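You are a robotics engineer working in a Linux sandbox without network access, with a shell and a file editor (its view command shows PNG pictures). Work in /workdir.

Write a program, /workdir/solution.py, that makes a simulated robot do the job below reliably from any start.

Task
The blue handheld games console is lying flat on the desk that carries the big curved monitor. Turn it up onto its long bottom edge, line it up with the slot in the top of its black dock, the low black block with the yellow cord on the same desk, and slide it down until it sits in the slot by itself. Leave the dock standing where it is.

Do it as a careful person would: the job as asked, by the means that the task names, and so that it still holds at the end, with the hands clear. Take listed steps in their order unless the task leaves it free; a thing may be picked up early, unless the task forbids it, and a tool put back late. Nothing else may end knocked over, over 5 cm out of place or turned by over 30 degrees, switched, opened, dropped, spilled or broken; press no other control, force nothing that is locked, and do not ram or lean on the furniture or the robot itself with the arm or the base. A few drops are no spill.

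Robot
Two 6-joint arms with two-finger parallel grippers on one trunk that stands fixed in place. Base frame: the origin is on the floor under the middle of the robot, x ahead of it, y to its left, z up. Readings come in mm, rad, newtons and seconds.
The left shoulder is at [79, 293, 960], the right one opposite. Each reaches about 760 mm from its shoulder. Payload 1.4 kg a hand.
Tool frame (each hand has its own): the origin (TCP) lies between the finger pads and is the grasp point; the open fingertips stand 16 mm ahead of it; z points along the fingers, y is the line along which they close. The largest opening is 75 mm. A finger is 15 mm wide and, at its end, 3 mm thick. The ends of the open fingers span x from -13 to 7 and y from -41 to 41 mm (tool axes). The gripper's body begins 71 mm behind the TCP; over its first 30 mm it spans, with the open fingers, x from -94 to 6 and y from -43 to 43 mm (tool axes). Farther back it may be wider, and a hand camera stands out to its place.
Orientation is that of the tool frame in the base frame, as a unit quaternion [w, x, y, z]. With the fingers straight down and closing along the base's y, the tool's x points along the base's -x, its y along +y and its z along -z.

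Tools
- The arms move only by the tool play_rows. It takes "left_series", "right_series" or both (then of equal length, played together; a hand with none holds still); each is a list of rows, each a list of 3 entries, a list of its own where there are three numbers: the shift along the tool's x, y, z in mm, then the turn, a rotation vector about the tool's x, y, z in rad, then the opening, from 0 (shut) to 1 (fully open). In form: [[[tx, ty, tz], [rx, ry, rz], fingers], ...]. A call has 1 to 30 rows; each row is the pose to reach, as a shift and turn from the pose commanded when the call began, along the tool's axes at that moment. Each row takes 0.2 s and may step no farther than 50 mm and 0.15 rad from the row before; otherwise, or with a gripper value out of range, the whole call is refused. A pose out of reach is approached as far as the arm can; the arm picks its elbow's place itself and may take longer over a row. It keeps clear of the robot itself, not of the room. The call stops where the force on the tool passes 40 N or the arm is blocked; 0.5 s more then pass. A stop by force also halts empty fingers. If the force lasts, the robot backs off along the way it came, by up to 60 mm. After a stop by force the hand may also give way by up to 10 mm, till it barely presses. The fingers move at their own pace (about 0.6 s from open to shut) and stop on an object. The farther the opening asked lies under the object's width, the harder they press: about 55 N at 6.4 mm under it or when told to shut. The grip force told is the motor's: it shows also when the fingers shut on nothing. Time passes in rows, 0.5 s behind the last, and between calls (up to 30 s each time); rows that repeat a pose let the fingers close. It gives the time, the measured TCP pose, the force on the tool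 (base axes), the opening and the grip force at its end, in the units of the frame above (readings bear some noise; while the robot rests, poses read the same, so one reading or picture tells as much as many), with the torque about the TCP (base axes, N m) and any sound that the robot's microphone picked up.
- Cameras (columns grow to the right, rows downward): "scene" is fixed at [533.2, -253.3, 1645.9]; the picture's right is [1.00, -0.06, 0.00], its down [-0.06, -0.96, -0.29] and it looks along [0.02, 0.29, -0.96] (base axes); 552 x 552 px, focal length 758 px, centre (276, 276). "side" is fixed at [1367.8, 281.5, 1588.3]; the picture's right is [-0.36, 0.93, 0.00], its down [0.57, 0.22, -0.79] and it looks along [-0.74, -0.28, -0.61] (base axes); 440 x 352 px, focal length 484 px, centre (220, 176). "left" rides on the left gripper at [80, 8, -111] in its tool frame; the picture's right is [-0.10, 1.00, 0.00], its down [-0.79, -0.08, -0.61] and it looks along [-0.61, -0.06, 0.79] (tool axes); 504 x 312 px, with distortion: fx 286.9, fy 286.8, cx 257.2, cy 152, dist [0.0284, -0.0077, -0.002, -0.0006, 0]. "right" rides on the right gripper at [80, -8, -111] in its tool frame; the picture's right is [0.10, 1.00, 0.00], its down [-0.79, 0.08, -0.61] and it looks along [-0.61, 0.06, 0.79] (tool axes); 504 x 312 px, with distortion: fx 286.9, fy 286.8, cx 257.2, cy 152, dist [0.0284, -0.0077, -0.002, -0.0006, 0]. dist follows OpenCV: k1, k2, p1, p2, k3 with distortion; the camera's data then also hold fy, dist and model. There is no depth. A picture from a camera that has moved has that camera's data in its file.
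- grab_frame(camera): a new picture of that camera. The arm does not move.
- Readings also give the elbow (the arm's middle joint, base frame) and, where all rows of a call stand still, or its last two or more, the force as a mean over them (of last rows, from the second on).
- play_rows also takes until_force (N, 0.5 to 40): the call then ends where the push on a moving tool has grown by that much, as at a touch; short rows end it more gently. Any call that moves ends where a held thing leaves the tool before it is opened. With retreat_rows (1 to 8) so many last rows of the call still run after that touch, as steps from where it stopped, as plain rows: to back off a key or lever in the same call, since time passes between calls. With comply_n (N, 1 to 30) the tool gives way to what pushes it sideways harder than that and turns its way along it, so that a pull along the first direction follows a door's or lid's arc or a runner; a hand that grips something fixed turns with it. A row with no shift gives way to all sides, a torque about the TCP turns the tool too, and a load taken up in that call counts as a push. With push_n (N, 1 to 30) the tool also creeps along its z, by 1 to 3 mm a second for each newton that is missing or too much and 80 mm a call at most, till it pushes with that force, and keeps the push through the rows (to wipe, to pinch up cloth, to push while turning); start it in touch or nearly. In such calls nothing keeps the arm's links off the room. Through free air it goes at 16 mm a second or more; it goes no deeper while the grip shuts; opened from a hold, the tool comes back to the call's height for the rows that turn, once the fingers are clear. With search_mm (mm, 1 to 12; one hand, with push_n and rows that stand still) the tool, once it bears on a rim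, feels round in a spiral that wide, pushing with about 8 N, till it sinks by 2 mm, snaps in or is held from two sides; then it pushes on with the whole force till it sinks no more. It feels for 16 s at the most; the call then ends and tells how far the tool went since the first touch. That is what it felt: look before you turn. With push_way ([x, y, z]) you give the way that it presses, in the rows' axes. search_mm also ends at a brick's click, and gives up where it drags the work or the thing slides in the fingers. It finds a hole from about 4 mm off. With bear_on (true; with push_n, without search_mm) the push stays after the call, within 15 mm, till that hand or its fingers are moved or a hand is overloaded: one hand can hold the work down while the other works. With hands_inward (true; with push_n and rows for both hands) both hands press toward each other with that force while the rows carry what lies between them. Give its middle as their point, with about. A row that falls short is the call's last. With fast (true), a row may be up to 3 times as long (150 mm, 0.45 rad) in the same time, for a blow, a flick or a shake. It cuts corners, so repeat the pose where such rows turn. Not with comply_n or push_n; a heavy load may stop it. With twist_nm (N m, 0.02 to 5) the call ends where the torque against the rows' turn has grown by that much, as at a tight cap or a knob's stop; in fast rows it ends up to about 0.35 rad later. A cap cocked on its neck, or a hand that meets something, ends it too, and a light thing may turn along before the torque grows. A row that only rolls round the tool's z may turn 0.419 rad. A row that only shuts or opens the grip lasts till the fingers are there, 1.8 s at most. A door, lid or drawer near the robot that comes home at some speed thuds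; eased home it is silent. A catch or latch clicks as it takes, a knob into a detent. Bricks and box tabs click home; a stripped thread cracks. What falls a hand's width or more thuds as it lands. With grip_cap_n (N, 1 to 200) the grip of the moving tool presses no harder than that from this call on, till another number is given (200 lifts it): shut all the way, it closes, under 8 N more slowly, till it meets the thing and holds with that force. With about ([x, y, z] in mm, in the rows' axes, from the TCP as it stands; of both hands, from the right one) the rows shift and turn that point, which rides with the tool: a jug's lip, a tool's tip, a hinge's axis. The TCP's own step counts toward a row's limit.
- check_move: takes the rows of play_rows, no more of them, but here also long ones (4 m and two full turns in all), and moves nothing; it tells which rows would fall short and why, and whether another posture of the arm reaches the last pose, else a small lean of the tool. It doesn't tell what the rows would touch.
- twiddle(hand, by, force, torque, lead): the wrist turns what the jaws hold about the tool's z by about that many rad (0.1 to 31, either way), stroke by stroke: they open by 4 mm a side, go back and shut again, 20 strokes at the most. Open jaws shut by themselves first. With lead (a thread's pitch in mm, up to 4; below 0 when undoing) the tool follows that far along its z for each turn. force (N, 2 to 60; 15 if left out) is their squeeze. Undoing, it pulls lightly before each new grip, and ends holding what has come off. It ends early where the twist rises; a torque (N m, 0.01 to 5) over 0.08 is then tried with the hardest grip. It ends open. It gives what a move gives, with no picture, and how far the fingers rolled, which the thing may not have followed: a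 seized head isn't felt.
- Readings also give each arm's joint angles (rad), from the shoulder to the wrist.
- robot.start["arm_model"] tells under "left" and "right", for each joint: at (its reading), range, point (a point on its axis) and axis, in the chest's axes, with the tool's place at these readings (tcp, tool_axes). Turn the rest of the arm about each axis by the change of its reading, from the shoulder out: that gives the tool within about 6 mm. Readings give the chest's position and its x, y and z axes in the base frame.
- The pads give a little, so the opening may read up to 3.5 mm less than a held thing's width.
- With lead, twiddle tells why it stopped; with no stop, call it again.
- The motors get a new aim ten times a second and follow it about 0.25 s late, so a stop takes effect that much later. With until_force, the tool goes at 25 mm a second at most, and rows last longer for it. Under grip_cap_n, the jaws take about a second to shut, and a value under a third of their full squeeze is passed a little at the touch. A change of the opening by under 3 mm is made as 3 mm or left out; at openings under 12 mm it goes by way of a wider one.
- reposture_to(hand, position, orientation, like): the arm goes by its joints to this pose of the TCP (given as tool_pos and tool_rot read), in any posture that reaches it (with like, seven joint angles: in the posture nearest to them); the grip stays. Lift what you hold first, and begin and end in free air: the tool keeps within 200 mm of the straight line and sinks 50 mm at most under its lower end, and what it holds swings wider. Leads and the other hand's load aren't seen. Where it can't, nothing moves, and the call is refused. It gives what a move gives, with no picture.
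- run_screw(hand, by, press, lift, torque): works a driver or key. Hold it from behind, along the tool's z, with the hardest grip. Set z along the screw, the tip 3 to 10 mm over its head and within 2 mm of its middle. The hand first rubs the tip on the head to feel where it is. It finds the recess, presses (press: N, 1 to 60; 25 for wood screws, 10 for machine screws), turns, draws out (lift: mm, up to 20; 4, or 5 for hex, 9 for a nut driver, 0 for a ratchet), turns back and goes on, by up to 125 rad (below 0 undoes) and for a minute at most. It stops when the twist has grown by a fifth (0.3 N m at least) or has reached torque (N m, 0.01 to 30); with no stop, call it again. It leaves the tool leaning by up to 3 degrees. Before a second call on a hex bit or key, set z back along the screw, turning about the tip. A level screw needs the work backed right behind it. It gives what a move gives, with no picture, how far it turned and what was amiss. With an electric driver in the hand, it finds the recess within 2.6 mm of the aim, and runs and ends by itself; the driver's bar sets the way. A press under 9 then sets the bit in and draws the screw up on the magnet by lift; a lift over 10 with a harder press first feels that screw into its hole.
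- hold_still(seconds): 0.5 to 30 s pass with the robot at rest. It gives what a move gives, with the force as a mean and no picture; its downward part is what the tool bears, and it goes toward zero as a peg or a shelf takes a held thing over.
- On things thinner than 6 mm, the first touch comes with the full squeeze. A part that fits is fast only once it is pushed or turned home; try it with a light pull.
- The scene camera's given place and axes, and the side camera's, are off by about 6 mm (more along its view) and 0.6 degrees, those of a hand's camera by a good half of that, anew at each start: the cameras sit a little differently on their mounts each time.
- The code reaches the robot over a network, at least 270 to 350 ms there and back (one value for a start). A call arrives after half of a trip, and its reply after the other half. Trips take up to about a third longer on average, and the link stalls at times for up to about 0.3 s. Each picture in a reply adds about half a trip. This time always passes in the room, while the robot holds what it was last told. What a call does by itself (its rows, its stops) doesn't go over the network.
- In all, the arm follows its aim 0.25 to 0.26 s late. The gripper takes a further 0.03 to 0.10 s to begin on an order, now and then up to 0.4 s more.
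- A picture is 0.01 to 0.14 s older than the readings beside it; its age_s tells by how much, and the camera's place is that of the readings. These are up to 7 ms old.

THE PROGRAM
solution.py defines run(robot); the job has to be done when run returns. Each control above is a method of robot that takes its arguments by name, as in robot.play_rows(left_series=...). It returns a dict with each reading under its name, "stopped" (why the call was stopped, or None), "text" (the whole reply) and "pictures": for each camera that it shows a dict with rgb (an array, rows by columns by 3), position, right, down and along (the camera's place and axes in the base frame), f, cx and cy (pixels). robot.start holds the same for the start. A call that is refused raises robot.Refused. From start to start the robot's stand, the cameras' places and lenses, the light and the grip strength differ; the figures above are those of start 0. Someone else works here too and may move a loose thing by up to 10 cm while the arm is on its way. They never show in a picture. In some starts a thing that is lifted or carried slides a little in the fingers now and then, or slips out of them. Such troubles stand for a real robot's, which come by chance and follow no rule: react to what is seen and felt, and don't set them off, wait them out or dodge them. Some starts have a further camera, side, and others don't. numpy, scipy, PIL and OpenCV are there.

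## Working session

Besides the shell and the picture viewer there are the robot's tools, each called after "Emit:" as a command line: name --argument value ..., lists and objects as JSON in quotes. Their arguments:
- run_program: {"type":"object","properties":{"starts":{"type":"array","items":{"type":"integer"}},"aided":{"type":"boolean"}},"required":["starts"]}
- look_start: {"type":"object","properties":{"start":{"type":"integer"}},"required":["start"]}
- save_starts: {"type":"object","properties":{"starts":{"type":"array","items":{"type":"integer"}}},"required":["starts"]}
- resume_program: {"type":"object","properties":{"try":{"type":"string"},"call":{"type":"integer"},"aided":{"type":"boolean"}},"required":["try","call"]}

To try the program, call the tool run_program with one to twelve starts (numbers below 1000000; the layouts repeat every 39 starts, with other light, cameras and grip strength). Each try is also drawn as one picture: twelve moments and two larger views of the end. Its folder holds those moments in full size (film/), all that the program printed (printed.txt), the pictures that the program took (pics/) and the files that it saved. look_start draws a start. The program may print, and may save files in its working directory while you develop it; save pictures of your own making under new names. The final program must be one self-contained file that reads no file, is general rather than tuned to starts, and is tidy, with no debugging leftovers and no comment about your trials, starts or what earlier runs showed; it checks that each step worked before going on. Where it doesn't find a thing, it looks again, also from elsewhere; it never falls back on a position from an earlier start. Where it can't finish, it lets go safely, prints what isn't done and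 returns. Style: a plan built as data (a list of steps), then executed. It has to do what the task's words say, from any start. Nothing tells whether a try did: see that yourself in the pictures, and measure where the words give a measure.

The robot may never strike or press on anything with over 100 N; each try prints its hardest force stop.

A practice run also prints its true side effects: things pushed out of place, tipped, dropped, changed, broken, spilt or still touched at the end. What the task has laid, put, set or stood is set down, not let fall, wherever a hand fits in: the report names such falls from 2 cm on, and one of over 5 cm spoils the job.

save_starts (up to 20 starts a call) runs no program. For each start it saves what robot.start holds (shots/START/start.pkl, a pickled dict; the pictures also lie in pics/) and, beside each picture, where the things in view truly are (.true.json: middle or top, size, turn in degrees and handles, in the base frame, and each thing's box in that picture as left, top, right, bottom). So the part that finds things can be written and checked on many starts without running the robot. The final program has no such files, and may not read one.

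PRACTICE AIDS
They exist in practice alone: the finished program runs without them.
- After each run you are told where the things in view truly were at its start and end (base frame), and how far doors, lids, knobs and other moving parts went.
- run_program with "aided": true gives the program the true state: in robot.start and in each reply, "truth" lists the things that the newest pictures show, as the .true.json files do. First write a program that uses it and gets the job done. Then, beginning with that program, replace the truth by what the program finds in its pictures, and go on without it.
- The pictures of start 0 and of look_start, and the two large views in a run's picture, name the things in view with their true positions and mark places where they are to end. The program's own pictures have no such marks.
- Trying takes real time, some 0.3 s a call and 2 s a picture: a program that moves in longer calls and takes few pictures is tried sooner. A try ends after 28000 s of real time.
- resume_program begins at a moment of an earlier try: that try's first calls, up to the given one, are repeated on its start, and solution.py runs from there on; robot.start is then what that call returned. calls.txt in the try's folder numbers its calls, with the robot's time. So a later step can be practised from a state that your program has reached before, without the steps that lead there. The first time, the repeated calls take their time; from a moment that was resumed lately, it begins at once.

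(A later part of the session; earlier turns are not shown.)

```bash
cd /workdir && ls && cat build.sh && wc -l src/*.py && cat src/p1.py
```

```text
build.sh
dev
old
pics
runs
shots
solution.py
src
start0
cd /workdir; cat src/p1.py src/p2.py src/p3.py src/p4.py > solution.py; [ "$1" = final ] || cat src/dbg.py >> solution.py; python -m pyflakes solution.py 2>/dev/null; python -c "import ast;ast.parse(open('/workdir/solution.py').read())"
   74 src/dbg.py
  152 src/p1.py
  311 src/p2.py
  113 src/p3.py
  371 src/p4.py
 1021 total
"""Turn the handheld console up onto its bottom edge and seat it in its dock.

Lengths are in mm and angles in degrees. Poses are 4x4 matrices in the base frame.
Console frame: at its middle, x along its length, y toward its bottom edge.
Dock frame: on the desk under its middle, x along the slot, y toward the tall back wall.

The arms are soft and their readings are off, so every move is steered by a running estimate
(Belief) that fits the outlines of console, dock and fingers to the cameras' pictures.
"""
import collections
import copy
import functools
import itertools

import cv2
import numpy as np
from numpy.linalg import inv, norm
from scipy.spatial import ConvexHull
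from scipy.spatial.transform import Rotation

DESK = 720.0
LENGTH, WIDTH, THICKNESS = 235.0, 92.0, 18.0
DOCK_LENGTH, DOCK_WIDTH, WALL = 170.0, 60.0, 16.0
BACK_HEIGHT, FRONT_HEIGHT, SLOT_FLOOR = 100.0, 42.0, 12.0
# Sections of a finger: place along the tool's z, reach of its flank along x, thickness.
FINGER = [(16, -3, 3.5), (0, -17, 6.5), (-11, -23, 8.5), (-28, -46, 15.5), (-43, -66, 22), (-55, -94, 27)]


# ---------------------------------------------------------------- geometry

def frame(R=None, p=(0, 0, 0)):
    M = np.eye(4)
    if R is not None:
        M[:3, :3] = R
    M[:3, 3] = p
    return M


def shift(x, y, z):
    return frame(None, (x, y, z))


def turn(axes, angles):
    return frame(Rotation.from_euler(axes, angles, degrees=True).as_matrix())


def pointing(yaw, pitch, roll):
    """Tool attitude from the fingers' heading and dip; at roll 0 the camera is underneath."""
    return turn('ZYX', [yaw, pitch, roll]) @ turn('y', 90)


def apply(M, points):
    return np.asarray(points, float) @ M[:3, :3].T + M[:3, 3]


def motion(six):
    return frame(Rotation.from_rotvec(np.radians(six[3:])).as_matrix(), six[:3])


def difference(A, B):
    """The shift and turn, in A's axes, that lead from A to B."""
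    D = inv(A) @ B
    return np.r_[D[:3, 3], np.degrees(Rotation.from_matrix(D[:3, :3]).as_rotvec())]


def apart(A, B):
    six = difference(A, B)
    return norm(six[:3]), norm(six[3:])


def adjoint(M):
    """Carries a small shift and turn from frame M into the frame that M is given in."""
    R = M[:3, :3]
    return np.block([[R, np.radians(np.cross(M[:3, 3], R.T).T)], [np.zeros((3, 3)), R]])


def heading(M):
    return np.degrees(np.arctan2(M[1, 0], M[0, 0]))


def outward(M):
    """A level frame, turned by half a turn if need be, so that its x points away from the robot."""
    return M if M[:2, 0] @ M[:2, 3] > 0 else M @ turn('z', 180)


def footing(M):
    """The level frame on the desk under a pose."""
    return shift(*M[:2, 3], DESK) @ turn('z', heading(M))


def upright(place, height, across=0.0, along=0.0):
    """The console standing along the x axis of a place on the desk, its bottom edge at this height."""
    return place @ shift(along, across, height + WIDTH / 2) @ turn('x', -90)


def rolled(flat, angle):
    """The pose of a flat console once it is tipped up about its bottom edge."""
    hinge = shift(0, WIDTH / 2, -THICKNESS / 2)
    return flat @ hinge @ turn('x', -angle) @ inv(hinge)


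# ---------------------------------------------------------------- shapes

class Solid:
    """A convex part of a body."""

    def __init__(self, points):
        hull = ConvexHull(np.array(points, float))
        self.points = hull.points[hull.vertices]
        self.planes = np.unique(hull.equations.round(5), axis=0)

    def hides(self, eye, points, margin):
        start = self.planes[:, :3] @ eye + self.planes[:, 3] - margin
        slope = (points - eye) @ self.planes[:, :3].T
        cut = -start / np.where(np.abs(slope) < 1e-9, 1e-9, slope)
        return np.where(slope < 0, cut, 0).max(1) < np.minimum(np.where(slope >= 0, cut, 1).min(1), 1)


SIGNS = np.array(list(itertools.product((-1, 1), repeat=3)))


def block(low, high, bevel=0.0):
    middle, half = (np.array(high) + low) / 2, (np.array(high) - low) / 2
    return Solid(np.vstack([middle + SIGNS * (half - bevel + bevel * axis) for axis in np.eye(3)]))


def console_shape(corner=40.0, rounding=6.0):
    points = []
    for a, b in itertools.product(np.radians(np.linspace(0, 90, 4)), np.radians(np.linspace(0, 90, 9))):
        radius = corner - rounding * (1 - np.cos(a))
        points.append(SIGNS * [LENGTH / 2 - corner + radius * np.cos(b), WIDTH / 2 - corner + radius * np.sin(b),
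                               THICKNESS / 2 - rounding * (1 - np.sin(a))])
    return [Solid(np.vstack(points))]


def dock_shape():
    x, y = DOCK_LENGTH / 2, DOCK_WIDTH / 2
    return [block((-x, y - WALL, 0), (x, y, BACK_HEIGHT), 2), block((-x, -y, 0), (x, WALL - y, FRONT_HEIGHT), 2),
            block((-x, 1 - y, 0), (x, y - 1, SLOT_FLOOR), 1)]


@functools.lru_cache(None)
def finger_shape(gap):
    def section(side, z, flank, thick):
        return [(x, side * (gap / 2 + y), z) for x in (6, flank) for y in (0, thick)]
    return [Solid(section(side, *a) + section(side, *b)) for side in (-1, 1) for a, b in zip(FINGER, FINGER[1:])]


SHAPES = {'console': console_shape(), 'dock': dock_shape()}
PALM = [block((-94, -68, -90), (8, 68, -53)), block((-85, -40, -260), (-3, 40, -90))]
```

```bash
cd /workdir && cat src/p2.py src/p3.py
```

```text
# ---------------------------------------------------------------- pictures

class View:
    """One picture, with the colour cues that tell the things from their surroundings."""

    def __init__(self, camera, picture):
        self.camera, self.picture = camera, picture
        rgb = cv2.GaussianBlur(picture['rgb'].astype(np.float32), (0, 0), 0.6)
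        self.size = np.array(rgb.shape[1::-1])
        self.log = np.log(rgb + 25)
        red, green, blue = np.moveaxis(cv2.GaussianBlur(rgb, (0, 0), 0.8), 2, 0)
        light = (red + green + blue) / 3
        self.yellow = (np.minimum(red, green) - blue) / (green + 30)
        self.black = np.clip((110 - light * np.sqrt(85 / np.median(light))) / 50, 0, 1).astype(np.float32)
        self.blue = (blue - red) / (blue + red + 20) / 0.07
        self.dark = -np.log(light + 25) / 0.35

    def project(self, points):
        pic = self.picture
        x, y = np.moveaxis(points[..., :2] / np.maximum(points[..., 2:], 1), -1, 0)
        if 'dist' in pic:
            k1, k2, p1, p2, _ = pic['dist']
            r = np.minimum(x * x + y * y, 2)
            gain = 1 + k1 * r + k2 * r * r
            x, y = (x * gain + 2 * p1 * x * y + p2 * (r + 2 * x * x), y * gain + p1 * (r + 2 * y * y) + 2 * p2 * x * y)
        return np.stack([pic['f'] * x + pic['cx'] - 0.5, pic.get('fy', pic['f']) * y + pic['cy'] - 0.5], -1)

    def read(self, image, pixels):
        pixels = pixels.astype(np.float32)
        return cv2.remap(image, pixels[..., 0], pixels[..., 1], cv2.INTER_LINEAR, borderMode=cv2.BORDER_REPLICATE)

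    def shows(self, pixels):
        return ((pixels > 3) & (pixels < self.size - 4)).all(-1)

    def contrast(self, name, inner, outer):
        """How much the inner pixels look like the thing and the outer ones unlike it; 1 is plain to see."""
        darker = self.read(self.dark, inner) - self.read(self.dark, outer)
        if name == 'console':
            bluer = self.read(self.blue, inner) - self.read(self.blue, outer)
            return np.maximum(bluer + 0.3 * np.clip(darker, 0, 1), 0)
        return np.clip(darker, 0, 1) * self.read(self.black, inner) * (self.read(self.yellow, outer) < 0.4)

    def edges(self, name, pixels, normals, reach):
        """Distance along each normal to the thing's edge, and how far that is to be trusted."""
        steps = np.arange(-reach - 3, reach + 3.1, 0.5)
        line = pixels[:, None] + steps[None, :, None] * normals[:, None]
        colour = self.read(self.log, line)
        slope = norm(colour[:, 7:-5] - colour[:, 5:-7], axis=2)
        contrast = self.contrast(name, line[:, 2:-10], line[:, 10:-2])
        contrast /= np.maximum(contrast.max(1, keepdims=True), 1)
        score = slope * contrast * np.where(contrast.max(1, keepdims=True) < 1, 1, contrast)
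        steps, row = steps[6:-6], np.arange(len(pixels))
        best = np.argmax(np.sqrt(score) * np.exp(-0.5 * (steps / reach) ** 2), axis=1)
        near = np.clip(best[:, None] + np.arange(-2, 3), 0, len(steps) - 1)
        weight = slope[row[:, None], near] ** 3 + 1e-9
        trust = np.clip((score[row, best] - 0.03) / 0.1, 0, 1) * (best > 0) * (best < len(steps) - 1)
        return (steps[near] * weight).sum(1) / weight.sum(1), trust

    def silhouette(self, M, solid, spacing):
        """Points of a solid (posed by M in the camera) that lie on its outline, with outward normals."""
        seen = apply(M, solid.points)
        if seen[:, 2].min() < 15:
            return np.zeros((0, 3)), np.zeros((0, 2))
        ring = cv2.convexHull((seen[:, :2] / seen[:, 2:]).astype(np.float32), returnPoints=False)[:, 0]
        ring = np.r_[ring, ring[0]]
        corners = self.project(seen[ring])
        sides = np.diff(corners, axis=0)
        lengths = norm(sides, axis=1) + 1e-9
        walked = np.r_[0, np.cumsum(lengths)]
        marks = np.arange(spacing / 2, min(walked[-1], 4000), spacing)
        i = np.searchsorted(walked, marks) - 1
        part = ((marks - walked[i]) / lengths[i])[:, None]
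        near, far = seen[ring[i], 2:], seen[ring[i + 1], 2:]
        part = part * near / (part * near + (1 - part) * far)
        normals = np.c_[sides[i, 1], -sides[i, 0]] / lengths[i, None]
        normals *= np.sign(((corners[i] - corners[:-1].mean(0)) * normals).sum(1))[:, None]
        return solid.points[ring[i]] * (1 - part) + solid.points[ring[i + 1]] * part, normals


# ---------------------------------------------------------------- estimate

def on_desk(mm, degrees):
    """The spread of a thing that is level on the desk."""
    return [mm, mm, 0.5, 0.2, 0.2, degrees]


class Belief:
    """Best guess of where cameras, hands and things truly are, with their joint uncertainty."""

    NAMES = ('scene', 'scene lens', 'left', 'left lens', 'right', 'right lens', 'console', 'dock')

    def __init__(self):
        self.pose = {'scene lens': np.eye(4)}
        self.cov = np.eye(6 * len(self.NAMES)) * 1e-6
        self.gap = {}

    def rows(self, name):
        first = 6 * self.NAMES.index(name)
        return slice(first, first + 6)

    def place(self, name, pose, spread, on=None):
        """Start a pose afresh; with `on`, it shares the error of the pose that it rests on."""
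        self.pose[name] = pose
        link = np.eye(len(self.cov))
        link[self.rows(name)] = 0
        if on:
            link[self.rows(name), self.rows(on)] = adjoint(inv(pose) @ self.pose[on])
        self.cov = link @ self.cov @ link.T
        self.loosen([name], pose, spread)

    def loosen(self, names, about, spread):
        """Allow that these poses have moved as one, by about `spread` in the axes of `about`."""
        noise = np.zeros((len(self.cov), 6))
        for name in names:
            noise[self.rows(name)] = adjoint(inv(self.pose[name]) @ about) * spread
        self.cov = self.cov + noise @ noise.T

    def correct(self, change):
        self.pose = {name: pose @ motion(change[self.rows(name)]) for name, pose in self.pose.items()}

    def eye(self, camera):
        return self.pose[camera] @ self.pose[camera + ' lens']

    def shape(self, name):
        return SHAPES[name] if name in SHAPES else finger_shape(round(self.gap[name]))

    def outline(self, view, name, spacing=4.0):
        """The unhidden outline of a body: its points, pixels and outward normals."""
        to_camera = inv(self.eye(view.camera))
        M = to_camera @ self.pose[name]
        pieces = [view.silhouette(M, solid, spacing) for solid in self.shape(name)]
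        points, normals = (np.vstack(column) for column in zip(*pieces))
        piece = np.concatenate([np.full(len(p), k) for k, (p, _) in enumerate(pieces)])
        seen = apply(M, points)
        pixels = view.project(seen)
        free = view.shows(pixels)
        beside = seen + np.pad(normals, ((0, 0), (0, 1))) * seen[:, 2:] * 2.5 / view.picture['f']
        for other in [n for n in ('console', 'dock', 'left', 'right') if n in self.pose]:
            back = inv(to_camera @ self.pose[other])
            solids = self.shape(other) + ([] if other in SHAPES else PALM[:1] if other == view.camera else PALM)
            margin = 0 if other == name else 1.5 if other in SHAPES else 3 if other == view.camera else 8
            # An outline counts only where nothing of a like colour lies behind it either.
            probe = apply(back, beside if name == 'console' and other in SHAPES else 4 * beside)
            for k, solid in enumerate(solids):
                if name == 'dock' and other == 'console':
                    free &= ~solid.hides(back[:3, 3], apply(back, seen), margin)
                else:
                    free &= ~solid.hides(back[:3, 3], probe, margin) | ((piece == k) & (other == name))
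        return points[free], pixels[free], normals[free]

    def sensitivity(self, view, name, points):
        """Pixels moved by each of the points for a small change of each pose."""
        holder, lens = view.camera, view.camera + ' lens'
        M = inv(self.eye(holder)) @ self.pose[name]
        pixels = view.project(apply(M, points))
        local = np.stack([view.project(apply(M @ motion(0.01 * six), points)) - pixels for six in np.eye(6)], -1) / 0.01
        J = np.zeros((len(points), 2, len(self.cov)))
        J[..., self.rows(name)] += local
        J[..., self.rows(holder)] -= local @ adjoint(inv(self.pose[name]) @ self.pose[holder])
        J[..., self.rows(lens)] -= local @ adjoint(inv(M))
        return J

    def search(self, view, names):
        """A few distinct corrections under which the colours fit the outlines well."""
        parts = [(name, *self.outline(view, name, 6.0)) for name in names]
        parts = [(name, pixels, normals, self.sensitivity(view, name, points))
                 for name, points, pixels, normals in parts if len(points)]
        if not parts:
            return []
        root = np.linalg.cholesky(self.cov + 1e-6 * np.eye(len(self.cov)))
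        moves = np.vstack([J for *_, J in parts]).reshape(-1, len(root)) @ root
        _, sizes, ways = np.linalg.svd(moves / np.sqrt(len(moves) / 2), full_matrices=False)
        sizes, ways = sizes[sizes > 0.6], ways[sizes > 0.6]
        if not len(sizes):
            return [np.zeros(len(root))]
        basis = root @ ways.T
        random = np.random.default_rng(0)
        guesses = 1.4 * random.standard_normal((4000, len(sizes)))
        for grain in (4.0, 2.5, 1.5, 1.0, 0.5, 0.0):
            score = -2.0 * np.log1p((guesses ** 2).sum(1) / 2)
            for name, pixels, normals, J in parts:
                moved = pixels + np.tensordot(guesses, J @ basis, (1, 2))
                score += np.log1p(view.contrast(name, moved - 2.5 * normals, moved + 2.5 * normals)).sum(1)
            best = []
            while len(best) < (12 if grain > 2 else 3) and np.isfinite(score.max()):
                best.append(guesses[np.argmax(score)])
                score[norm((guesses - best[-1]) * sizes, axis=1) < 4] = -np.inf
            jitter = random.standard_normal((1200 // len(best), len(best), len(sizes))) * np.minimum(grain / sizes, 0.6)
            guesses = np.vstack([best, (best + jitter).reshape(-1, len(sizes))])
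        return [basis @ guess for guess in best]

    def refine(self, view, names, change):
        """Pull the outlines onto the picture's edges. Gives the new belief and each body's (share, count) matched."""
        new = copy.copy(self)
        stiffness = inv(self.cov + 1e-6 * np.eye(len(self.cov)))
        for reach in (4, 3, 3):
            new.pose = self.pose
            new.correct(change)
            found = []
            for name in names:
                points, pixels, normals = new.outline(view, name)
                if len(points):
                    J = (new.sensitivity(view, name, points) * normals[..., None]).sum(1)
                    found.append((np.full(len(J), name), J, *view.edges(name, pixels, normals, reach)))
            if not found:
                return self, {}
            owner, J, distance, trust = (np.concatenate(column) for column in zip(*found))
            wanted = distance + J @ change
            for width in (2.0, 1.5, 1.0, 0.8, 0.8):
                weight = trust / (1 + ((wanted - J @ change) / width) ** 2) ** 2 / 2.0 ** 2
                information = stiffness + J.T @ (J * weight[:, None])
                change = np.linalg.solve(information, J.T @ (weight * wanted))
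        new.pose, new.cov = self.pose, inv(information)
        new.correct(change)
        match = trust * np.exp(-0.5 * (wanted - J @ change) ** 2)
        return new, {name: (match[owner == name].mean(), match[owner == name].sum()) for name in names if name in owner}

    def see(self, view, names):
        """Take in a picture. Gives the new belief and the bodies that it was found to show."""
        fits = [self.refine(view, names, change) for change in self.search(view, names)]
        new, match = max(fits, key=lambda fit: sum(count for _, count in fit[1].values()), default=(self, {}))
        good = [name for name in names if name in match and match[name][0] > 0.3 and match[name][1] > 7]
        if len(good) == len(match):
            return new, match
        return self.see(view, good) if good else (self, {})

    def top_view(self, view, image, height, corner, cells, cell):
        """The image as it would look from straight above, on a level plane."""
        x, y = np.meshgrid(*(corner[k] + cell * np.arange(cells[k]) for k in (0, 1)), indexing='ij')
        seen = apply(inv(self.eye(view.camera)), np.stack([x, y, np.full_like(x, height)], -1))
        pixels = view.project(seen)
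        shown = view.shows(pixels) & (seen[..., 2] > 15)
        flat = view.read(image, pixels)
        return np.where(shown, flat, np.median(flat[shown]) if shown.any() else 0).astype(np.float32)

    def spots(self, view, image, height, size, count):
        """The level poses within reach where an oblong of this size stands out most in the image."""
        corner, cell = np.array([300.0, -500.0]), 4.0
        flat = self.top_view(view, image, height, corner, (170, 250), cell)
        x, y = np.meshgrid(*[cell * np.arange(-40, 41)] * 2, indexing='ij')
        yaws, scores = np.arange(-90, 90, 6), []
        for c, s in zip(np.cos(np.radians(yaws)), np.sin(np.radians(yaws))):
            along, across = (c * x + s * y), (c * y - s * x)
            inside = np.abs(along) < size[0] / 2, np.abs(across) < size[1] / 2
            zones = [inside[0] & inside[1]]
            zones += [inside[1] & (np.abs(side * along - size[0] / 2 - 22) < 12) for side in (-1, 1)]
            zones += [inside[0] & (np.abs(side * across - size[1] / 2 - 22) < 12) for side in (-1, 1)]
            core, *rims = (cv2.filter2D(flat, -1, (zone / zone.sum()).astype(np.float32)) for zone in zones)
            scores.append(core - np.mean(np.sort(rims, axis=0)[2:], axis=0))
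        scores, found = np.array(scores), []
        for _ in range(count):
            k, i, j = np.unravel_index(np.argmax(scores), scores.shape)
            found.append(shift(*(corner + cell * np.array([i, j])), DESK) @ turn('z', yaws[k]))
            scores[:, max(i - 15, 0):i + 16, max(j - 15, 0):j + 16] = -np.inf
        return found

    def guesses(self, view, name):
        """Likely poses of a thing anywhere on the desk. The console may lie or stand."""
        if name == 'dock':
            spots = self.spots(view, view.dark, DESK + FRONT_HEIGHT, (DOCK_LENGTH, DOCK_WIDTH), 4)
            return [spot @ turn('z', yaw) for spot in spots for yaw in (0, 180)]
        lying = self.spots(view, view.blue, DESK + THICKNESS, (LENGTH - 15, WIDTH), 2)
        standing = self.spots(view, view.blue, DESK + 0.7 * WIDTH, (LENGTH - 50, 2 * THICKNESS), 2)
        return ([outward(spot) @ shift(0, 0, THICKNESS / 2) for spot in lying]
                + [upright(outward(spot), height) for spot in standing for height in (0, SLOT_FLOOR)])

    def choose(self, views, name, guesses, spread):
        """Try a thing at each guessed pose in all the views. Gives the belief that fits best, or None."""
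        best, best_rating = None, 0.45 * len(views)
        for guess in guesses:
            trial, rating = copy.deepcopy(self), 0
            trial.place(name, guess, np.zeros(6))
            trial.loosen([name], footing(guess), spread)
            for view in views:
                trial, match = trial.see(view, [name])
                if match and match[name][1] > 20:
                    rating += match[name][0] + 0.1 * (name == 'dock' and trial.shows_cord(view))
                if not rating:
                    break
            if rating > best_rating:
                best, best_rating = trial, rating
        return best

    def find(self, views, name):
        """Look all over the desk for a thing: each view in turn proposes poses, and all of them judge."""
        for first, view in enumerate(views):
            found = self.choose(views[first:] + views[:first], name, self.guesses(view, name), on_desk(30, 8))
            if found:
                return found
        return None

    def sample(self, view, image, name, xs, ys, zs):
        """The image's values at a grid of points in a body's frame."""
        grid = np.stack(np.meshgrid(xs, ys, zs, indexing='ij'), -1).reshape(len(xs), -1, 3)
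        return view.read(image, view.project(apply(inv(self.eye(view.camera)) @ self.pose[name], grid)))

    def shows_cord(self, view):
        """Whether a yellow cord lies behind the dock's tall wall, and not before its low one."""
        along, out = np.arange(-90, 91, 2), np.arange(34, 110, 2)
        behind, before = (self.sample(view, view.yellow, 'dock', along, side * out, [4]) for side in (1, -1))
        level = np.median([behind, before]) + 0.17
        return (behind > level).sum() > 2 * (before > level).sum() + 10

    def shows_contacts(self, view, side):
        """Whether the pair of gold contacts shows on the console's long edge on this side (+y or -y)."""
        along = np.arange(-60, 61)
        blue = self.sample(view, view.blue, 'console', along, [side * WIDTH / 2], [-1, 0, 1, 2]).mean(1)
        pair = max(blue[np.abs(along - x) < 3].mean() for x in (-11, 11))
        return np.median(blue) - pair > 1.2


# ---------------------------------------------------------------- robot

CAMERAS = ('scene', 'left', 'right')


class Setback(Exception):
    """A step did not work. The plan is to be taken up again at the step named `resume`, if any."""

    def __init__(self, reason, resume='clear the hands'):
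        super().__init__(reason)
        self.resume = resume


def camera_pose(picture):
    return frame(np.array([picture['right'], picture['down'], picture['along']]).T, picture['position'])


def tool_reading(reply, hand):
    w, x, y, z = reply[hand + '_tool_rot']
    return frame(Rotation.from_quat([x, y, z, w]).as_matrix(), reply[hand + '_tool_pos'])


def follow(pose, before, after):
    """Move a pose as another one moved: the same shift in the base frame, the same turn in its own."""
    return frame(pose[:3, :3] @ before[:3, :3].T @ after[:3, :3], pose[:3, 3] + after[:3, 3] - before[:3, 3])


class Rig:
    """Moves the hands and takes pictures, and keeps the belief up to date with both."""

    def __init__(self, robot):
        self.robot, self.belief = robot, Belief()
        self.reading, self.command, self.opening, self.views = {}, {}, {}, {}
        self.holding = False
        pictures = robot.start['pictures']
        self.belief.place('scene', camera_pose(pictures['scene']), [5, 5, 9, 0.6, 0.6, 0.6])
        for hand in ('left', 'right'):
            self.reading[hand] = self.command[hand] = tool_reading(robot.start, hand)
            self.opening[hand], self.belief.gap[hand] = 1.0, robot.start[hand + '_finger_gap']
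            self.belief.place(hand, self.reading[hand], [7, 7, 7, 2.5, 2.5, 2.5])
            self.belief.place(hand + ' lens', inv(self.reading[hand]) @ camera_pose(pictures[hand]),
                              [3, 3, 4, 0.3, 0.3, 0.3])

    def take(self, reply):
        """Move the believed hands, and what they hold, as the readings have moved."""
        belief = self.belief
        for hand, before in self.reading.items():
            self.reading[hand], belief.gap[hand] = tool_reading(reply, hand), reply[hand + '_finger_gap']
            names = [hand] + ['console'] * (self.holding and hand == 'right')
            moved = follow(belief.pose[hand], before, self.reading[hand]) @ inv(belief.pose[hand])
            belief.pose = {name: moved @ pose if name in names else pose for name, pose in belief.pose.items()}
            mm, degrees = apart(before, self.reading[hand])
            if mm > 0.3 or degrees > 0.1:
                belief.loosen(names, belief.pose[hand], np.repeat(
                    [min(0.8 + 0.03 * mm + 0.1 * degrees, 7), min(0.35 + 0.006 * mm + 0.05 * degrees, 2.5)], 3))

    def row(self, hand, six):
        return [six[:3].tolist(), np.radians(six[3:]).tolist(), self.opening[hand]]

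    def play(self, hand, command, step, opening=None):
        """Command a new pose, at `step` mm a row. Gives whether the call ran to its end."""
        if opening is not None:
            self.opening[hand] = opening
        six, before = difference(self.command[hand], command), self.reading[hand]
        count = int(np.clip(np.ceil(max(norm(six[:3]), 3.5 * norm(six[3:])) / step), 2, 30))
        rows = [self.row(hand, six * k / count) for k in range(1, count + 1)]
        reply = self.robot.play_rows(**{hand + '_series': rows})
        self.take(reply)
        if reply['stopped']:
            self.command[hand] = self.reading[hand]
            if 'left the tool' not in reply['stopped']:
                raise Setback(reply['stopped'])
            return False
        short = 'out of reach' in reply['text']
        self.command[hand] = follow(self.command[hand], before, self.reading[hand]) if short else command
        return not short

    def move(self, hand, goal, step=28, tries=1, within=1.5, opening=None):
        """Bring the hand's true pose to `goal`, adding what the soft joints leave over up to `tries` times.

        A hand that is left far off has met something or lost its load, and is not pushed on.
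        """
        for _ in range(tries):
            complete = self.play(hand, follow(self.command[hand], self.belief.pose[hand], goal), step, opening)
            mm, degrees = apart(self.belief.pose[hand], goal)
            if not complete or mm > 30 or max(mm, 3 * degrees) < within:
                break

    def unload(self, hand, goal):
        """Command the pose that an empty hand would need, so that the support takes the load over."""
        self.play(hand, follow(self.reading[hand], self.belief.pose[hand], goal), 3)

    def grip(self, hand, opening):
        self.play(hand, self.command[hand], 1, opening)
        return self.belief.gap[hand]

    def reaches(self, hand, goals):
        """Whether the arm can go through these true poses."""
        command = self.command[hand]
        rows = [self.row(hand, difference(command, follow(command, self.belief.pose[hand], goal))) for goal in goals]
        return 'fall short' not in self.robot.check_move(**{hand + '_series': rows})['text']

    def view(self, camera):
        self.views[camera] = View(camera, self.robot.grab_frame(camera=camera)['pictures'][camera])
        return self.views[camera]

    def look(self, camera, *names):
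        """Take a picture and learn from it. Gives, for each named body, the share of its outline that fits."""
        self.belief.loosen([camera], self.belief.pose[camera], [0.2, 0.2, 0.2, 0.04, 0.04, 0.04])
        self.belief, match = self.belief.see(self.view(camera), names)
        return [match[name][0] if name in match else 0 for name in names]
```

```bash
cd /workdir && cat src/p4.py
```

```text
# ---------------------------------------------------------------- the job

PARKED = {'left': shift(330, 330, 920) @ pointing(0, 80, 0), 'right': shift(400, -300, 860) @ pointing(30, 60, 0)}
LOOKOUTS = [
    {'left': shift(390, 200, 1000) @ pointing(-25, 70, 0), 'right': shift(390, -190, 1000) @ pointing(20, 70, 0)},
    {'left': shift(420, 340, 940) @ pointing(-45, 62, 0), 'right': shift(420, -330, 940) @ pointing(40, 62, 0)},
]
# The right hand on the console's near end: fingers on its faces, slanting toward its bottom edge.
GRIP = shift(-110, -12, 0) @ pointing(45, 0, 90)
# Heights of the bottom edge over the desk, and the place across the slot from which it is lifted over the low wall.
CARRY, HOVER, BESIDE = 25.0, FRONT_HEIGHT + 14, -85.0
FLAT, STANDING, IN_SLOT, SEATED = 'flat', 'standing', 'in the slot', 'seated'


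class Job:
    """The steps of the plan, and what they need to know of the console and the dock."""

    def __init__(self, robot):
        self.rig = Rig(robot)
        self.finger_pictures = [robot.start['pictures']['right']]
        # The console is too wide for the fingers; lying flat, it is taken where its end overhangs the desk.
        # That place is kept as the scene camera sees it, in case the console comes to lie elsewhere.
        first = self.rig.belief.find([View('scene', robot.start['pictures']['scene'])], 'console')
        self.overhang = first and inv(first.pose['scene']) @ first.pose['console']
        self.taken, self.tip = None, 0

    # ---- where things are

    def pose(self, name):
        return self.rig.belief.pose[name]

    def slot(self):
        return outward(self.pose('dock'))

    def seating(self):
        """The middle of the console's bottom edge: along the slot, across it and over the desk."""
        return apply(inv(self.slot()) @ self.pose('console'), [0, WIDTH / 2, 0])

    def state(self):
        console = self.pose('console')
        if abs(console[2, 2]) > 0.5:
            return FLAT
        along, across, height = self.seating()
        if abs(along) > DOCK_LENGTH / 2 or abs(across) > 10 or height > FRONT_HEIGHT:
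            return STANDING
        home = -12 < along < 25 and height < SLOT_FLOOR + 6 and abs(console[2, 0]) < 0.07
        return SEATED if home and not self.rig.holding else IN_SLOT

    def misfit(self, goal):
        """How far the console's two ends are from a goal, along each of its axes."""
        corners = np.array([[x, y, 0] for x in (-85, 85) for y in (-20, WIDTH / 2)])
        return np.abs(apply(inv(goal) @ self.pose('console'), corners) - corners).max(0)

    def hand_for(self, goal):
        """The pose of the right hand that puts the held console at a goal."""
        return goal @ inv(self.pose('console')) @ self.pose('right')

    def over_slot(self, height, across=0.0, clear=16.0):
        """The held console along the slot, drawn back as far as keeps the fingers clear of the dock's end."""
        tips = [(flank, 0, z) for z, flank, _ in FINGER[:3]]
        lead = apply(inv(self.pose('console')) @ self.pose('right'), tips)[:, 0].max()
        return upright(self.slot(), height, across, min(-DOCK_LENGTH / 2 - clear - lead, -2))

    def open_grip(self, tip, back=0.0, aside=0.0):
        """The open hand round the resting console's end, tipped by an angle, or drawn back from there."""
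        console = self.pose('console')
        place = apply(console, GRIP[:3, 3] + [-back, 3 - aside, 0]) + [0, 0, 4]
        return frame((rolled(console, tip) @ GRIP)[:3, :3], place)

    # ---- looking

    def aim_camera(self, hand, target, yaw, pitch, distance):
        """Hold a hand so that its camera sees the target clear of the fingers."""
        R = pointing(yaw, pitch + 25, 0)
        eye = target - distance * turn('ZY', [yaw, pitch])[:3, 0]
        self.rig.move(hand, shift(*(eye - apply(R, self.pose(hand + ' lens')[:3, 3]))) @ R, opening=0.0)

    def measure_dock(self):
        """Measure the dock anew from the left hand's post; it may have been moved."""
        guesses = [self.pose('dock') @ turn('z', yaw) for yaw in (0, 180)]
        found = self.rig.belief.choose([self.rig.view('left')], 'dock', guesses, on_desk(25, 5))
        if not found:
            raise Setback('the dock is not where it was')
        self.rig.belief = found

    def confirm_console(self):
        """Make sure that the console rests where it did, and see how the right hand stands to it."""
        rig, console = self.rig, self.pose('console')
        fresh = rig.belief.choose([rig.view('scene')], 'console', [console], on_desk(35, 8))
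        if fresh and apart(fresh.pose['console'], console)[0] > 12:
            raise Setback('the console has been moved')
        rig.belief, _ = rig.belief.see(rig.views['scene'], ['console'])
        if not any(rig.look('right', 'console')):
            raise Setback('the console is not where it was')

    def observe(self):
        """Measure console and dock with all cameras; the console may have slid between the pads."""
        rig, before = self.rig, self.rig.belief
        if rig.holding and before.gap['right'] < THICKNESS - 6:
            rig.holding = False
            raise Setback('the console slipped out of the fingers')
        slack = 0.2 if rig.holding else 2.0
        for doubt, needed in ((1, 0.7), (4, 0.5)):
            rig.belief = copy.deepcopy(before)
            rig.belief.loosen(['dock'], self.pose('dock'), doubt * np.array([1.5, 1.5, 0, 0, 0, 0.7]))
            rig.belief.loosen(['console'], self.pose('console') @ shift(-100, 0, 0),
                              doubt * np.array([4, 6, slack, slack, slack / 2, 3]))
            console, dock = zip(*(rig.look(hand, 'console', 'dock') for hand in ('left', 'right')))
            console = sorted([*console, *rig.look('scene', 'console')])
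            if console[-1] > needed and console[-2] and any(dock):
                return
        rig.belief = before
        raise Setback(f"the {'console' if any(dock) else 'dock'} is not where it should be")

    # ---- moving the console

    def drag(self, spot, goal):
        """Press two fingertips on a spot of the flat console, and draw it some way toward a level pose."""
        rig, fingers = self.rig, pointing(15, 60, 0) @ shift(0, 0, -20)
        way = difference(spot, goal)
        way /= max(1, norm(way[:2]) / 80, abs(way[5]) / 20)
        rig.move('right', shift(-30, 0, 50) @ spot @ fingers, opening=0.8)
        self.confirm_console()
        rig.move('right', shift(0, 0, 5) @ spot @ fingers, 12, 2, 4)
        # The arm is a soft spring: aimed this far under the spot, it presses on it with some 15 N.
        rig.move('right', shift(-45, -15, -85) @ spot @ fingers @ turn('y', 10), 6)
        for part in (0.5, 1, 1, 1):
            aim = spot @ motion(part * way) @ fingers
            aim[2, 3] = self.pose('right')[2, 3]
            rig.move('right', aim, 5)
        rig.unload('right', shift(0, 0, 10) @ self.pose('right'))
        rig.move('right', shift(-40, 0, 60) @ self.pose('right'))

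    def carry(self, goal, step=12, tries=3):
        """Move the held console toward a pose, then see where it has got to."""
        self.rig.move('right', self.hand_for(goal), step, tries)
        self.observe()

    def check_hold(self):
        hold = inv(self.pose('console')) @ self.pose('right')
        deeper, lower, _ = (hold - GRIP)[:3, 3]
        if not -13 < deeper < 8 or lower < -13 or apart(hold, GRIP)[1] > 14:
            raise Setback('the console has slid in the fingers', 'take hold')

    def steer(self, goal, allowed, rounds=4, step=12):
        """Carry the upright console until its misfit to a goal, worked out afresh each time, is allowed."""
        self.check_hold()
        while (self.misfit(goal()) > allowed).any():
            if not rounds:
                raise Setback('the console would not go where it was steered')
            rounds -= 1
            self.carry(goal(), step)
            self.check_hold()

    # ---- steps

    def set_down(self):
        """Rest the held console on the desk or in the slot, and loosen the grip."""
        rig = self.rig
        if not rig.holding:
            return
        if self.state() == STANDING and BESIDE + 15 < self.seating()[1] < -BESIDE:
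            rig.move('right', self.hand_for(self.over_slot(self.seating()[2], BESIDE)), 12, 3)
        goal = {FLAT: self.taken, IN_SLOT: upright(self.slot(), SLOT_FLOOR, 0, self.seating()[0]),
                STANDING: upright(footing(self.pose('console')), 0)}[self.state()]
        rig.move('right', self.hand_for(shift(0, 0, 3) @ goal), 5, 3, 3)
        rig.unload('right', self.hand_for(goal))
        rig.holding = False
        rig.move('right', self.open_grip(self.tip) if self.state() == FLAT else self.pose('right'), 1, opening=0.6)
        rig.belief.place('console', goal, [4, 2, 4, 2, 1.5, 1], on='scene')

    def clear_hands(self):
        """Draw the right hand back from the console, if it is near it, and park both hands."""
        rig = self.rig
        if 'console' in rig.belief.pose and apart(self.pose('right'), self.pose('console'))[0] < 0.8 * LENGTH:
            rig.grip('right', max(rig.opening['right'], 0.6))
            rig.move('right', self.pose('right') @ shift(0, 0, -80), 12)
        rig.move('left', PARKED['left'], opening=0.0)
        rig.move('right', PARKED['right'], opening=1.0)
        rig.command = dict(rig.reading)

    def find_things(self):
        """Find console and dock afresh, with the scene camera and from both hands."""
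        rig = self.rig
        scene = rig.view('scene')
        for lookout in LOOKOUTS:
            for hand, pose in lookout.items():
                rig.move(hand, pose, opening=1.0)
            views = [scene, rig.view('left'), rig.view('right')]
            blank = copy.copy(rig.belief)
            blank.pose = {name: pose for name, pose in blank.pose.items() if name not in SHAPES}
            console = blank.find(views, 'console')
            both = console and console.find(views, 'dock')
            if both:
                break
        else:
            raise Setback(f"the {'dock' if console else 'console'} is not to be seen")
        rig.belief = both
        if self.state() != FLAT:
            self.observe()
        if self.overhang is None:
            self.overhang = inv(self.pose('scene')) @ self.pose('console')
        rig.move('right', PARKED['right'])

    def slide_to_edge(self):
        """Bring a flat console that has been displaced back to where its end overhangs the desk."""
        for _ in range(8):
            console, place = footing(self.pose('console')), footing(self.pose('scene') @ self.overhang)
            off = inv(place) @ console
            along, across, _ = apply(off, GRIP[:3, 3]) - GRIP[:3, 3]
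            if along + 0.6 * max(across, 0) < 7 and abs(across) < 25 and abs(heading(off)) < 15:
                return
            # The pressed spot has to be within reach, and to stay well over the desk so that the console cannot tip.
            by = np.clip(-15 - off[0, 3], -90, 0)
            self.drag(console @ shift(by, 0, THICKNESS), place @ shift(max(by - 5, -50), 0, THICKNESS))
            self.find_things()
        raise Setback("the console would not slide to the desk's edge", resume=None)

    def find_bottom_edge(self):
        """Make sure that the charging contacts are on the long edge that is to go down."""
        rig = self.rig
        for yaw in (-45, -60):
            self.aim_camera('left', self.pose('console')[:3, 3], heading(self.pose('console')) + yaw, 32, 330)
            if not any(rig.look('left', 'console')):
                raise Setback('the console is not where it was')
            if rig.belief.shows_contacts(rig.views['left'], 1):
                return
        raise Setback("the console's contacts do not face the dock", resume=None)

    def watch_dock(self):
        """Post the left hand where its camera overlooks the dock."""
        self.aim_camera('left', apply(self.slot(), [-10, 0, 58]), heading(self.slot()) - 70, 38, 370)
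        self.rig.look('left', 'console')
        self.measure_dock()

    def approach(self):
        """The wrist cannot lie level so low, so a flat console is met with the hand tipped as little as will do."""
        rig, flat = self.rig, self.state() == FLAT
        rig.move('right', shift(0, 0, 95 if flat else 20) @ self.open_grip(35 if flat else 0, 45, 55), opening=1.0)
        self.confirm_console()
        self.finger_pictures.append(rig.views['right'].picture)
        self.tip = next((tip for tip in (range(12, 37, 3) if flat else [0]) if rig.reaches(
            'right', [self.open_grip(tip + 3, 22, 60), self.open_grip(tip - 2, 2)])), None)
        if self.tip is None:
            raise Setback("the console's end is out of reach")
        rig.move('right', self.open_grip(self.tip + 7 * flat, 22, 60), 20, 2, 4)
        self.confirm_console()
        self.finger_pictures.append(rig.views['right'].picture)
        # In the mean of several pictures only the fingers stay sharp; they show how the camera sits on the hand.
        mean = dict(self.finger_pictures[0], rgb=np.mean([picture['rgb'] for picture in self.finger_pictures], 0))
        rig.belief, _ = rig.belief.see(View('right', mean), ['right'])

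    def take_hold(self):
        rig, flat = self.rig, self.state() == FLAT
        tip = self.tip if flat else 0
        for back in (0, 6, 11):
            for extra in (8, 0, 0, 0):
                rig.move('right', self.open_grip(tip + flat * extra / 2, back + extra), 12, 3)
                rig.belief.loosen(['console'], footing(self.pose('console')), on_desk(0.7, 0.3))
                if not any(rig.look('right', 'console')):
                    raise Setback('the console is not where it was')
                if not extra and apart(self.pose('right'), self.open_grip(tip, back))[0] < 2.5:
                    break
            self.taken = rolled(self.pose('console'), tip)
            rig.move('right', self.taken @ shift(-back, 0, 0) @ GRIP, 2, opening=0.45)
            if abs(rig.grip('right', 0.0) - THICKNESS) < 4:
                break
            rig.move('right', self.open_grip(tip, back), 1, opening=1.0)
        else:
            self.overhang = self.overhang @ shift(-12 * flat, 0, 0)
            raise Setback('the fingers did not close on the console alone')
        # The pads have turned the console parallel to themselves.
        six = difference(self.taken @ GRIP, self.pose('right'))
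        held = self.pose('right') @ inv(GRIP @ motion(six * [1, 0, 1, 0, 1, 0]))
        rig.belief.place('console', held, [2, 2, 0.7, 1, 1, 1.5], on='right')
        rig.holding = True
        self.observe()

    def turn_up(self):
        flat = rolled(self.taken, -self.tip)
        self.carry(shift(0, 0, 20) @ rolled(flat, 40), tries=2)
        self.carry(shift(0, 0, CARRY) @ rolled(flat, 90))
        if self.state() == FLAT:
            raise Setback('the console did not come upright')

    def bring_to_dock(self):
        place = footing(self.pose('console'))
        self.steer(lambda: upright(place, CARRY), [15, 10, 12])
        self.measure_dock()
        self.steer(lambda: self.over_slot(CARRY + 5, BESIDE), [12, 12, 12])
        self.steer(lambda: self.over_slot(HOVER + 6, 0.7 * BESIDE), [10, 9, 10])

    def line_up(self):
        self.steer(lambda: self.over_slot(HOVER + 4, -10, 22), [10, 10, 8])
        self.steer(lambda: self.over_slot(HOVER - 2, 0, 22), [6, 8, 2.5], 8, 8)

    def slide_down(self):
        for _ in range(12):
            height = self.seating()[2]
            along, _, across = self.misfit(self.over_slot(height, 0, 15))
            if height < SLOT_FLOOR + 6 and along < 5:
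                break
            if height < FRONT_HEIGHT or across < 3:
                height = min(max(height - 14, SLOT_FLOOR + 1), height)
            self.carry(self.over_slot(height, 0, 15 if height < 35 else 20), 5, 1)
            self.check_hold()
        else:
            raise Setback('the console would not go down the slot')
        self.rig.unload('right', self.hand_for(self.over_slot(SLOT_FLOOR, 0, 13)))
        self.observe()
        if self.state() != IN_SLOT or self.seating()[2] > SLOT_FLOOR + 6:
            raise Setback("the console does not rest on the slot's floor")

    def let_go(self):
        rig, slot = self.rig, self.slot()
        rig.holding = False
        for way, step, opening in (((-3, 0, 0), 2, 0.36), ((-45, 0, 0), 8, 0.36), ((-50, -50, 40), 20, 1.0)):
            rig.move('right', slot @ shift(*way) @ inv(slot) @ self.pose('right'), step, opening=opening)

    def check_seat(self):
        self.observe()
        if self.state() != SEATED:
            raise Setback('the console does not sit in the middle of the slot')


# A step is taken if the console is in one of its states, or always if it names none.
Step = collections.namedtuple('Step', 'name action states')
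SET_DOWN = Step('set it down', Job.set_down, ())
PLAN = [
    Step('clear the hands', Job.clear_hands, ()),
    Step('find the console and the dock', Job.find_things, ()),
    Step("slide it to the desk's edge", Job.slide_to_edge, (FLAT,)),
    Step('find its bottom edge', Job.find_bottom_edge, (FLAT,)),
    Step('watch the dock', Job.watch_dock, ()),
    Step('approach', Job.approach, (FLAT, STANDING, IN_SLOT)),
    Step('take hold', Job.take_hold, (FLAT, STANDING, IN_SLOT)),
    Step('turn it up', Job.turn_up, (FLAT,)),
    Step('bring it to the dock', Job.bring_to_dock, (STANDING,)),
    Step('line it up with the slot', Job.line_up, (STANDING,)),
    Step('slide it down', Job.slide_down, (STANDING, IN_SLOT)),
    Step('let go', Job.let_go, (IN_SLOT,)),
    Step('check the seat', Job.check_seat, ()),
]
ATTEMPTS = 8


def execute(job, steps):
    """Take the steps in their order. Gives the setback that ended them, if any."""
    for step in steps:
        try:
            if not step.states or job.state() in step.states:
                step.action(job)
        except (Setback, job.rig.robot.Refused) as trouble:
            print(f'Could not {step.name}: {trouble}.')
            return trouble if isinstance(trouble, Setback) else Setback(str(trouble))
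    return None


def run(robot):
    job, steps = Job(robot), PLAN
    for _ in range(ATTEMPTS):
        setback = execute(job, steps)
        if not setback:
            print('Done: the console sits in its dock.')
            return
        if not setback.resume:
            break
        steps = [SET_DOWN] + PLAN[[step.name for step in PLAN].index(setback.resume):]
    execute(job, [SET_DOWN])
    execute(job, PLAN[:1])
    print(f'Not done: the console is not seated in its dock ({setback}).')
```

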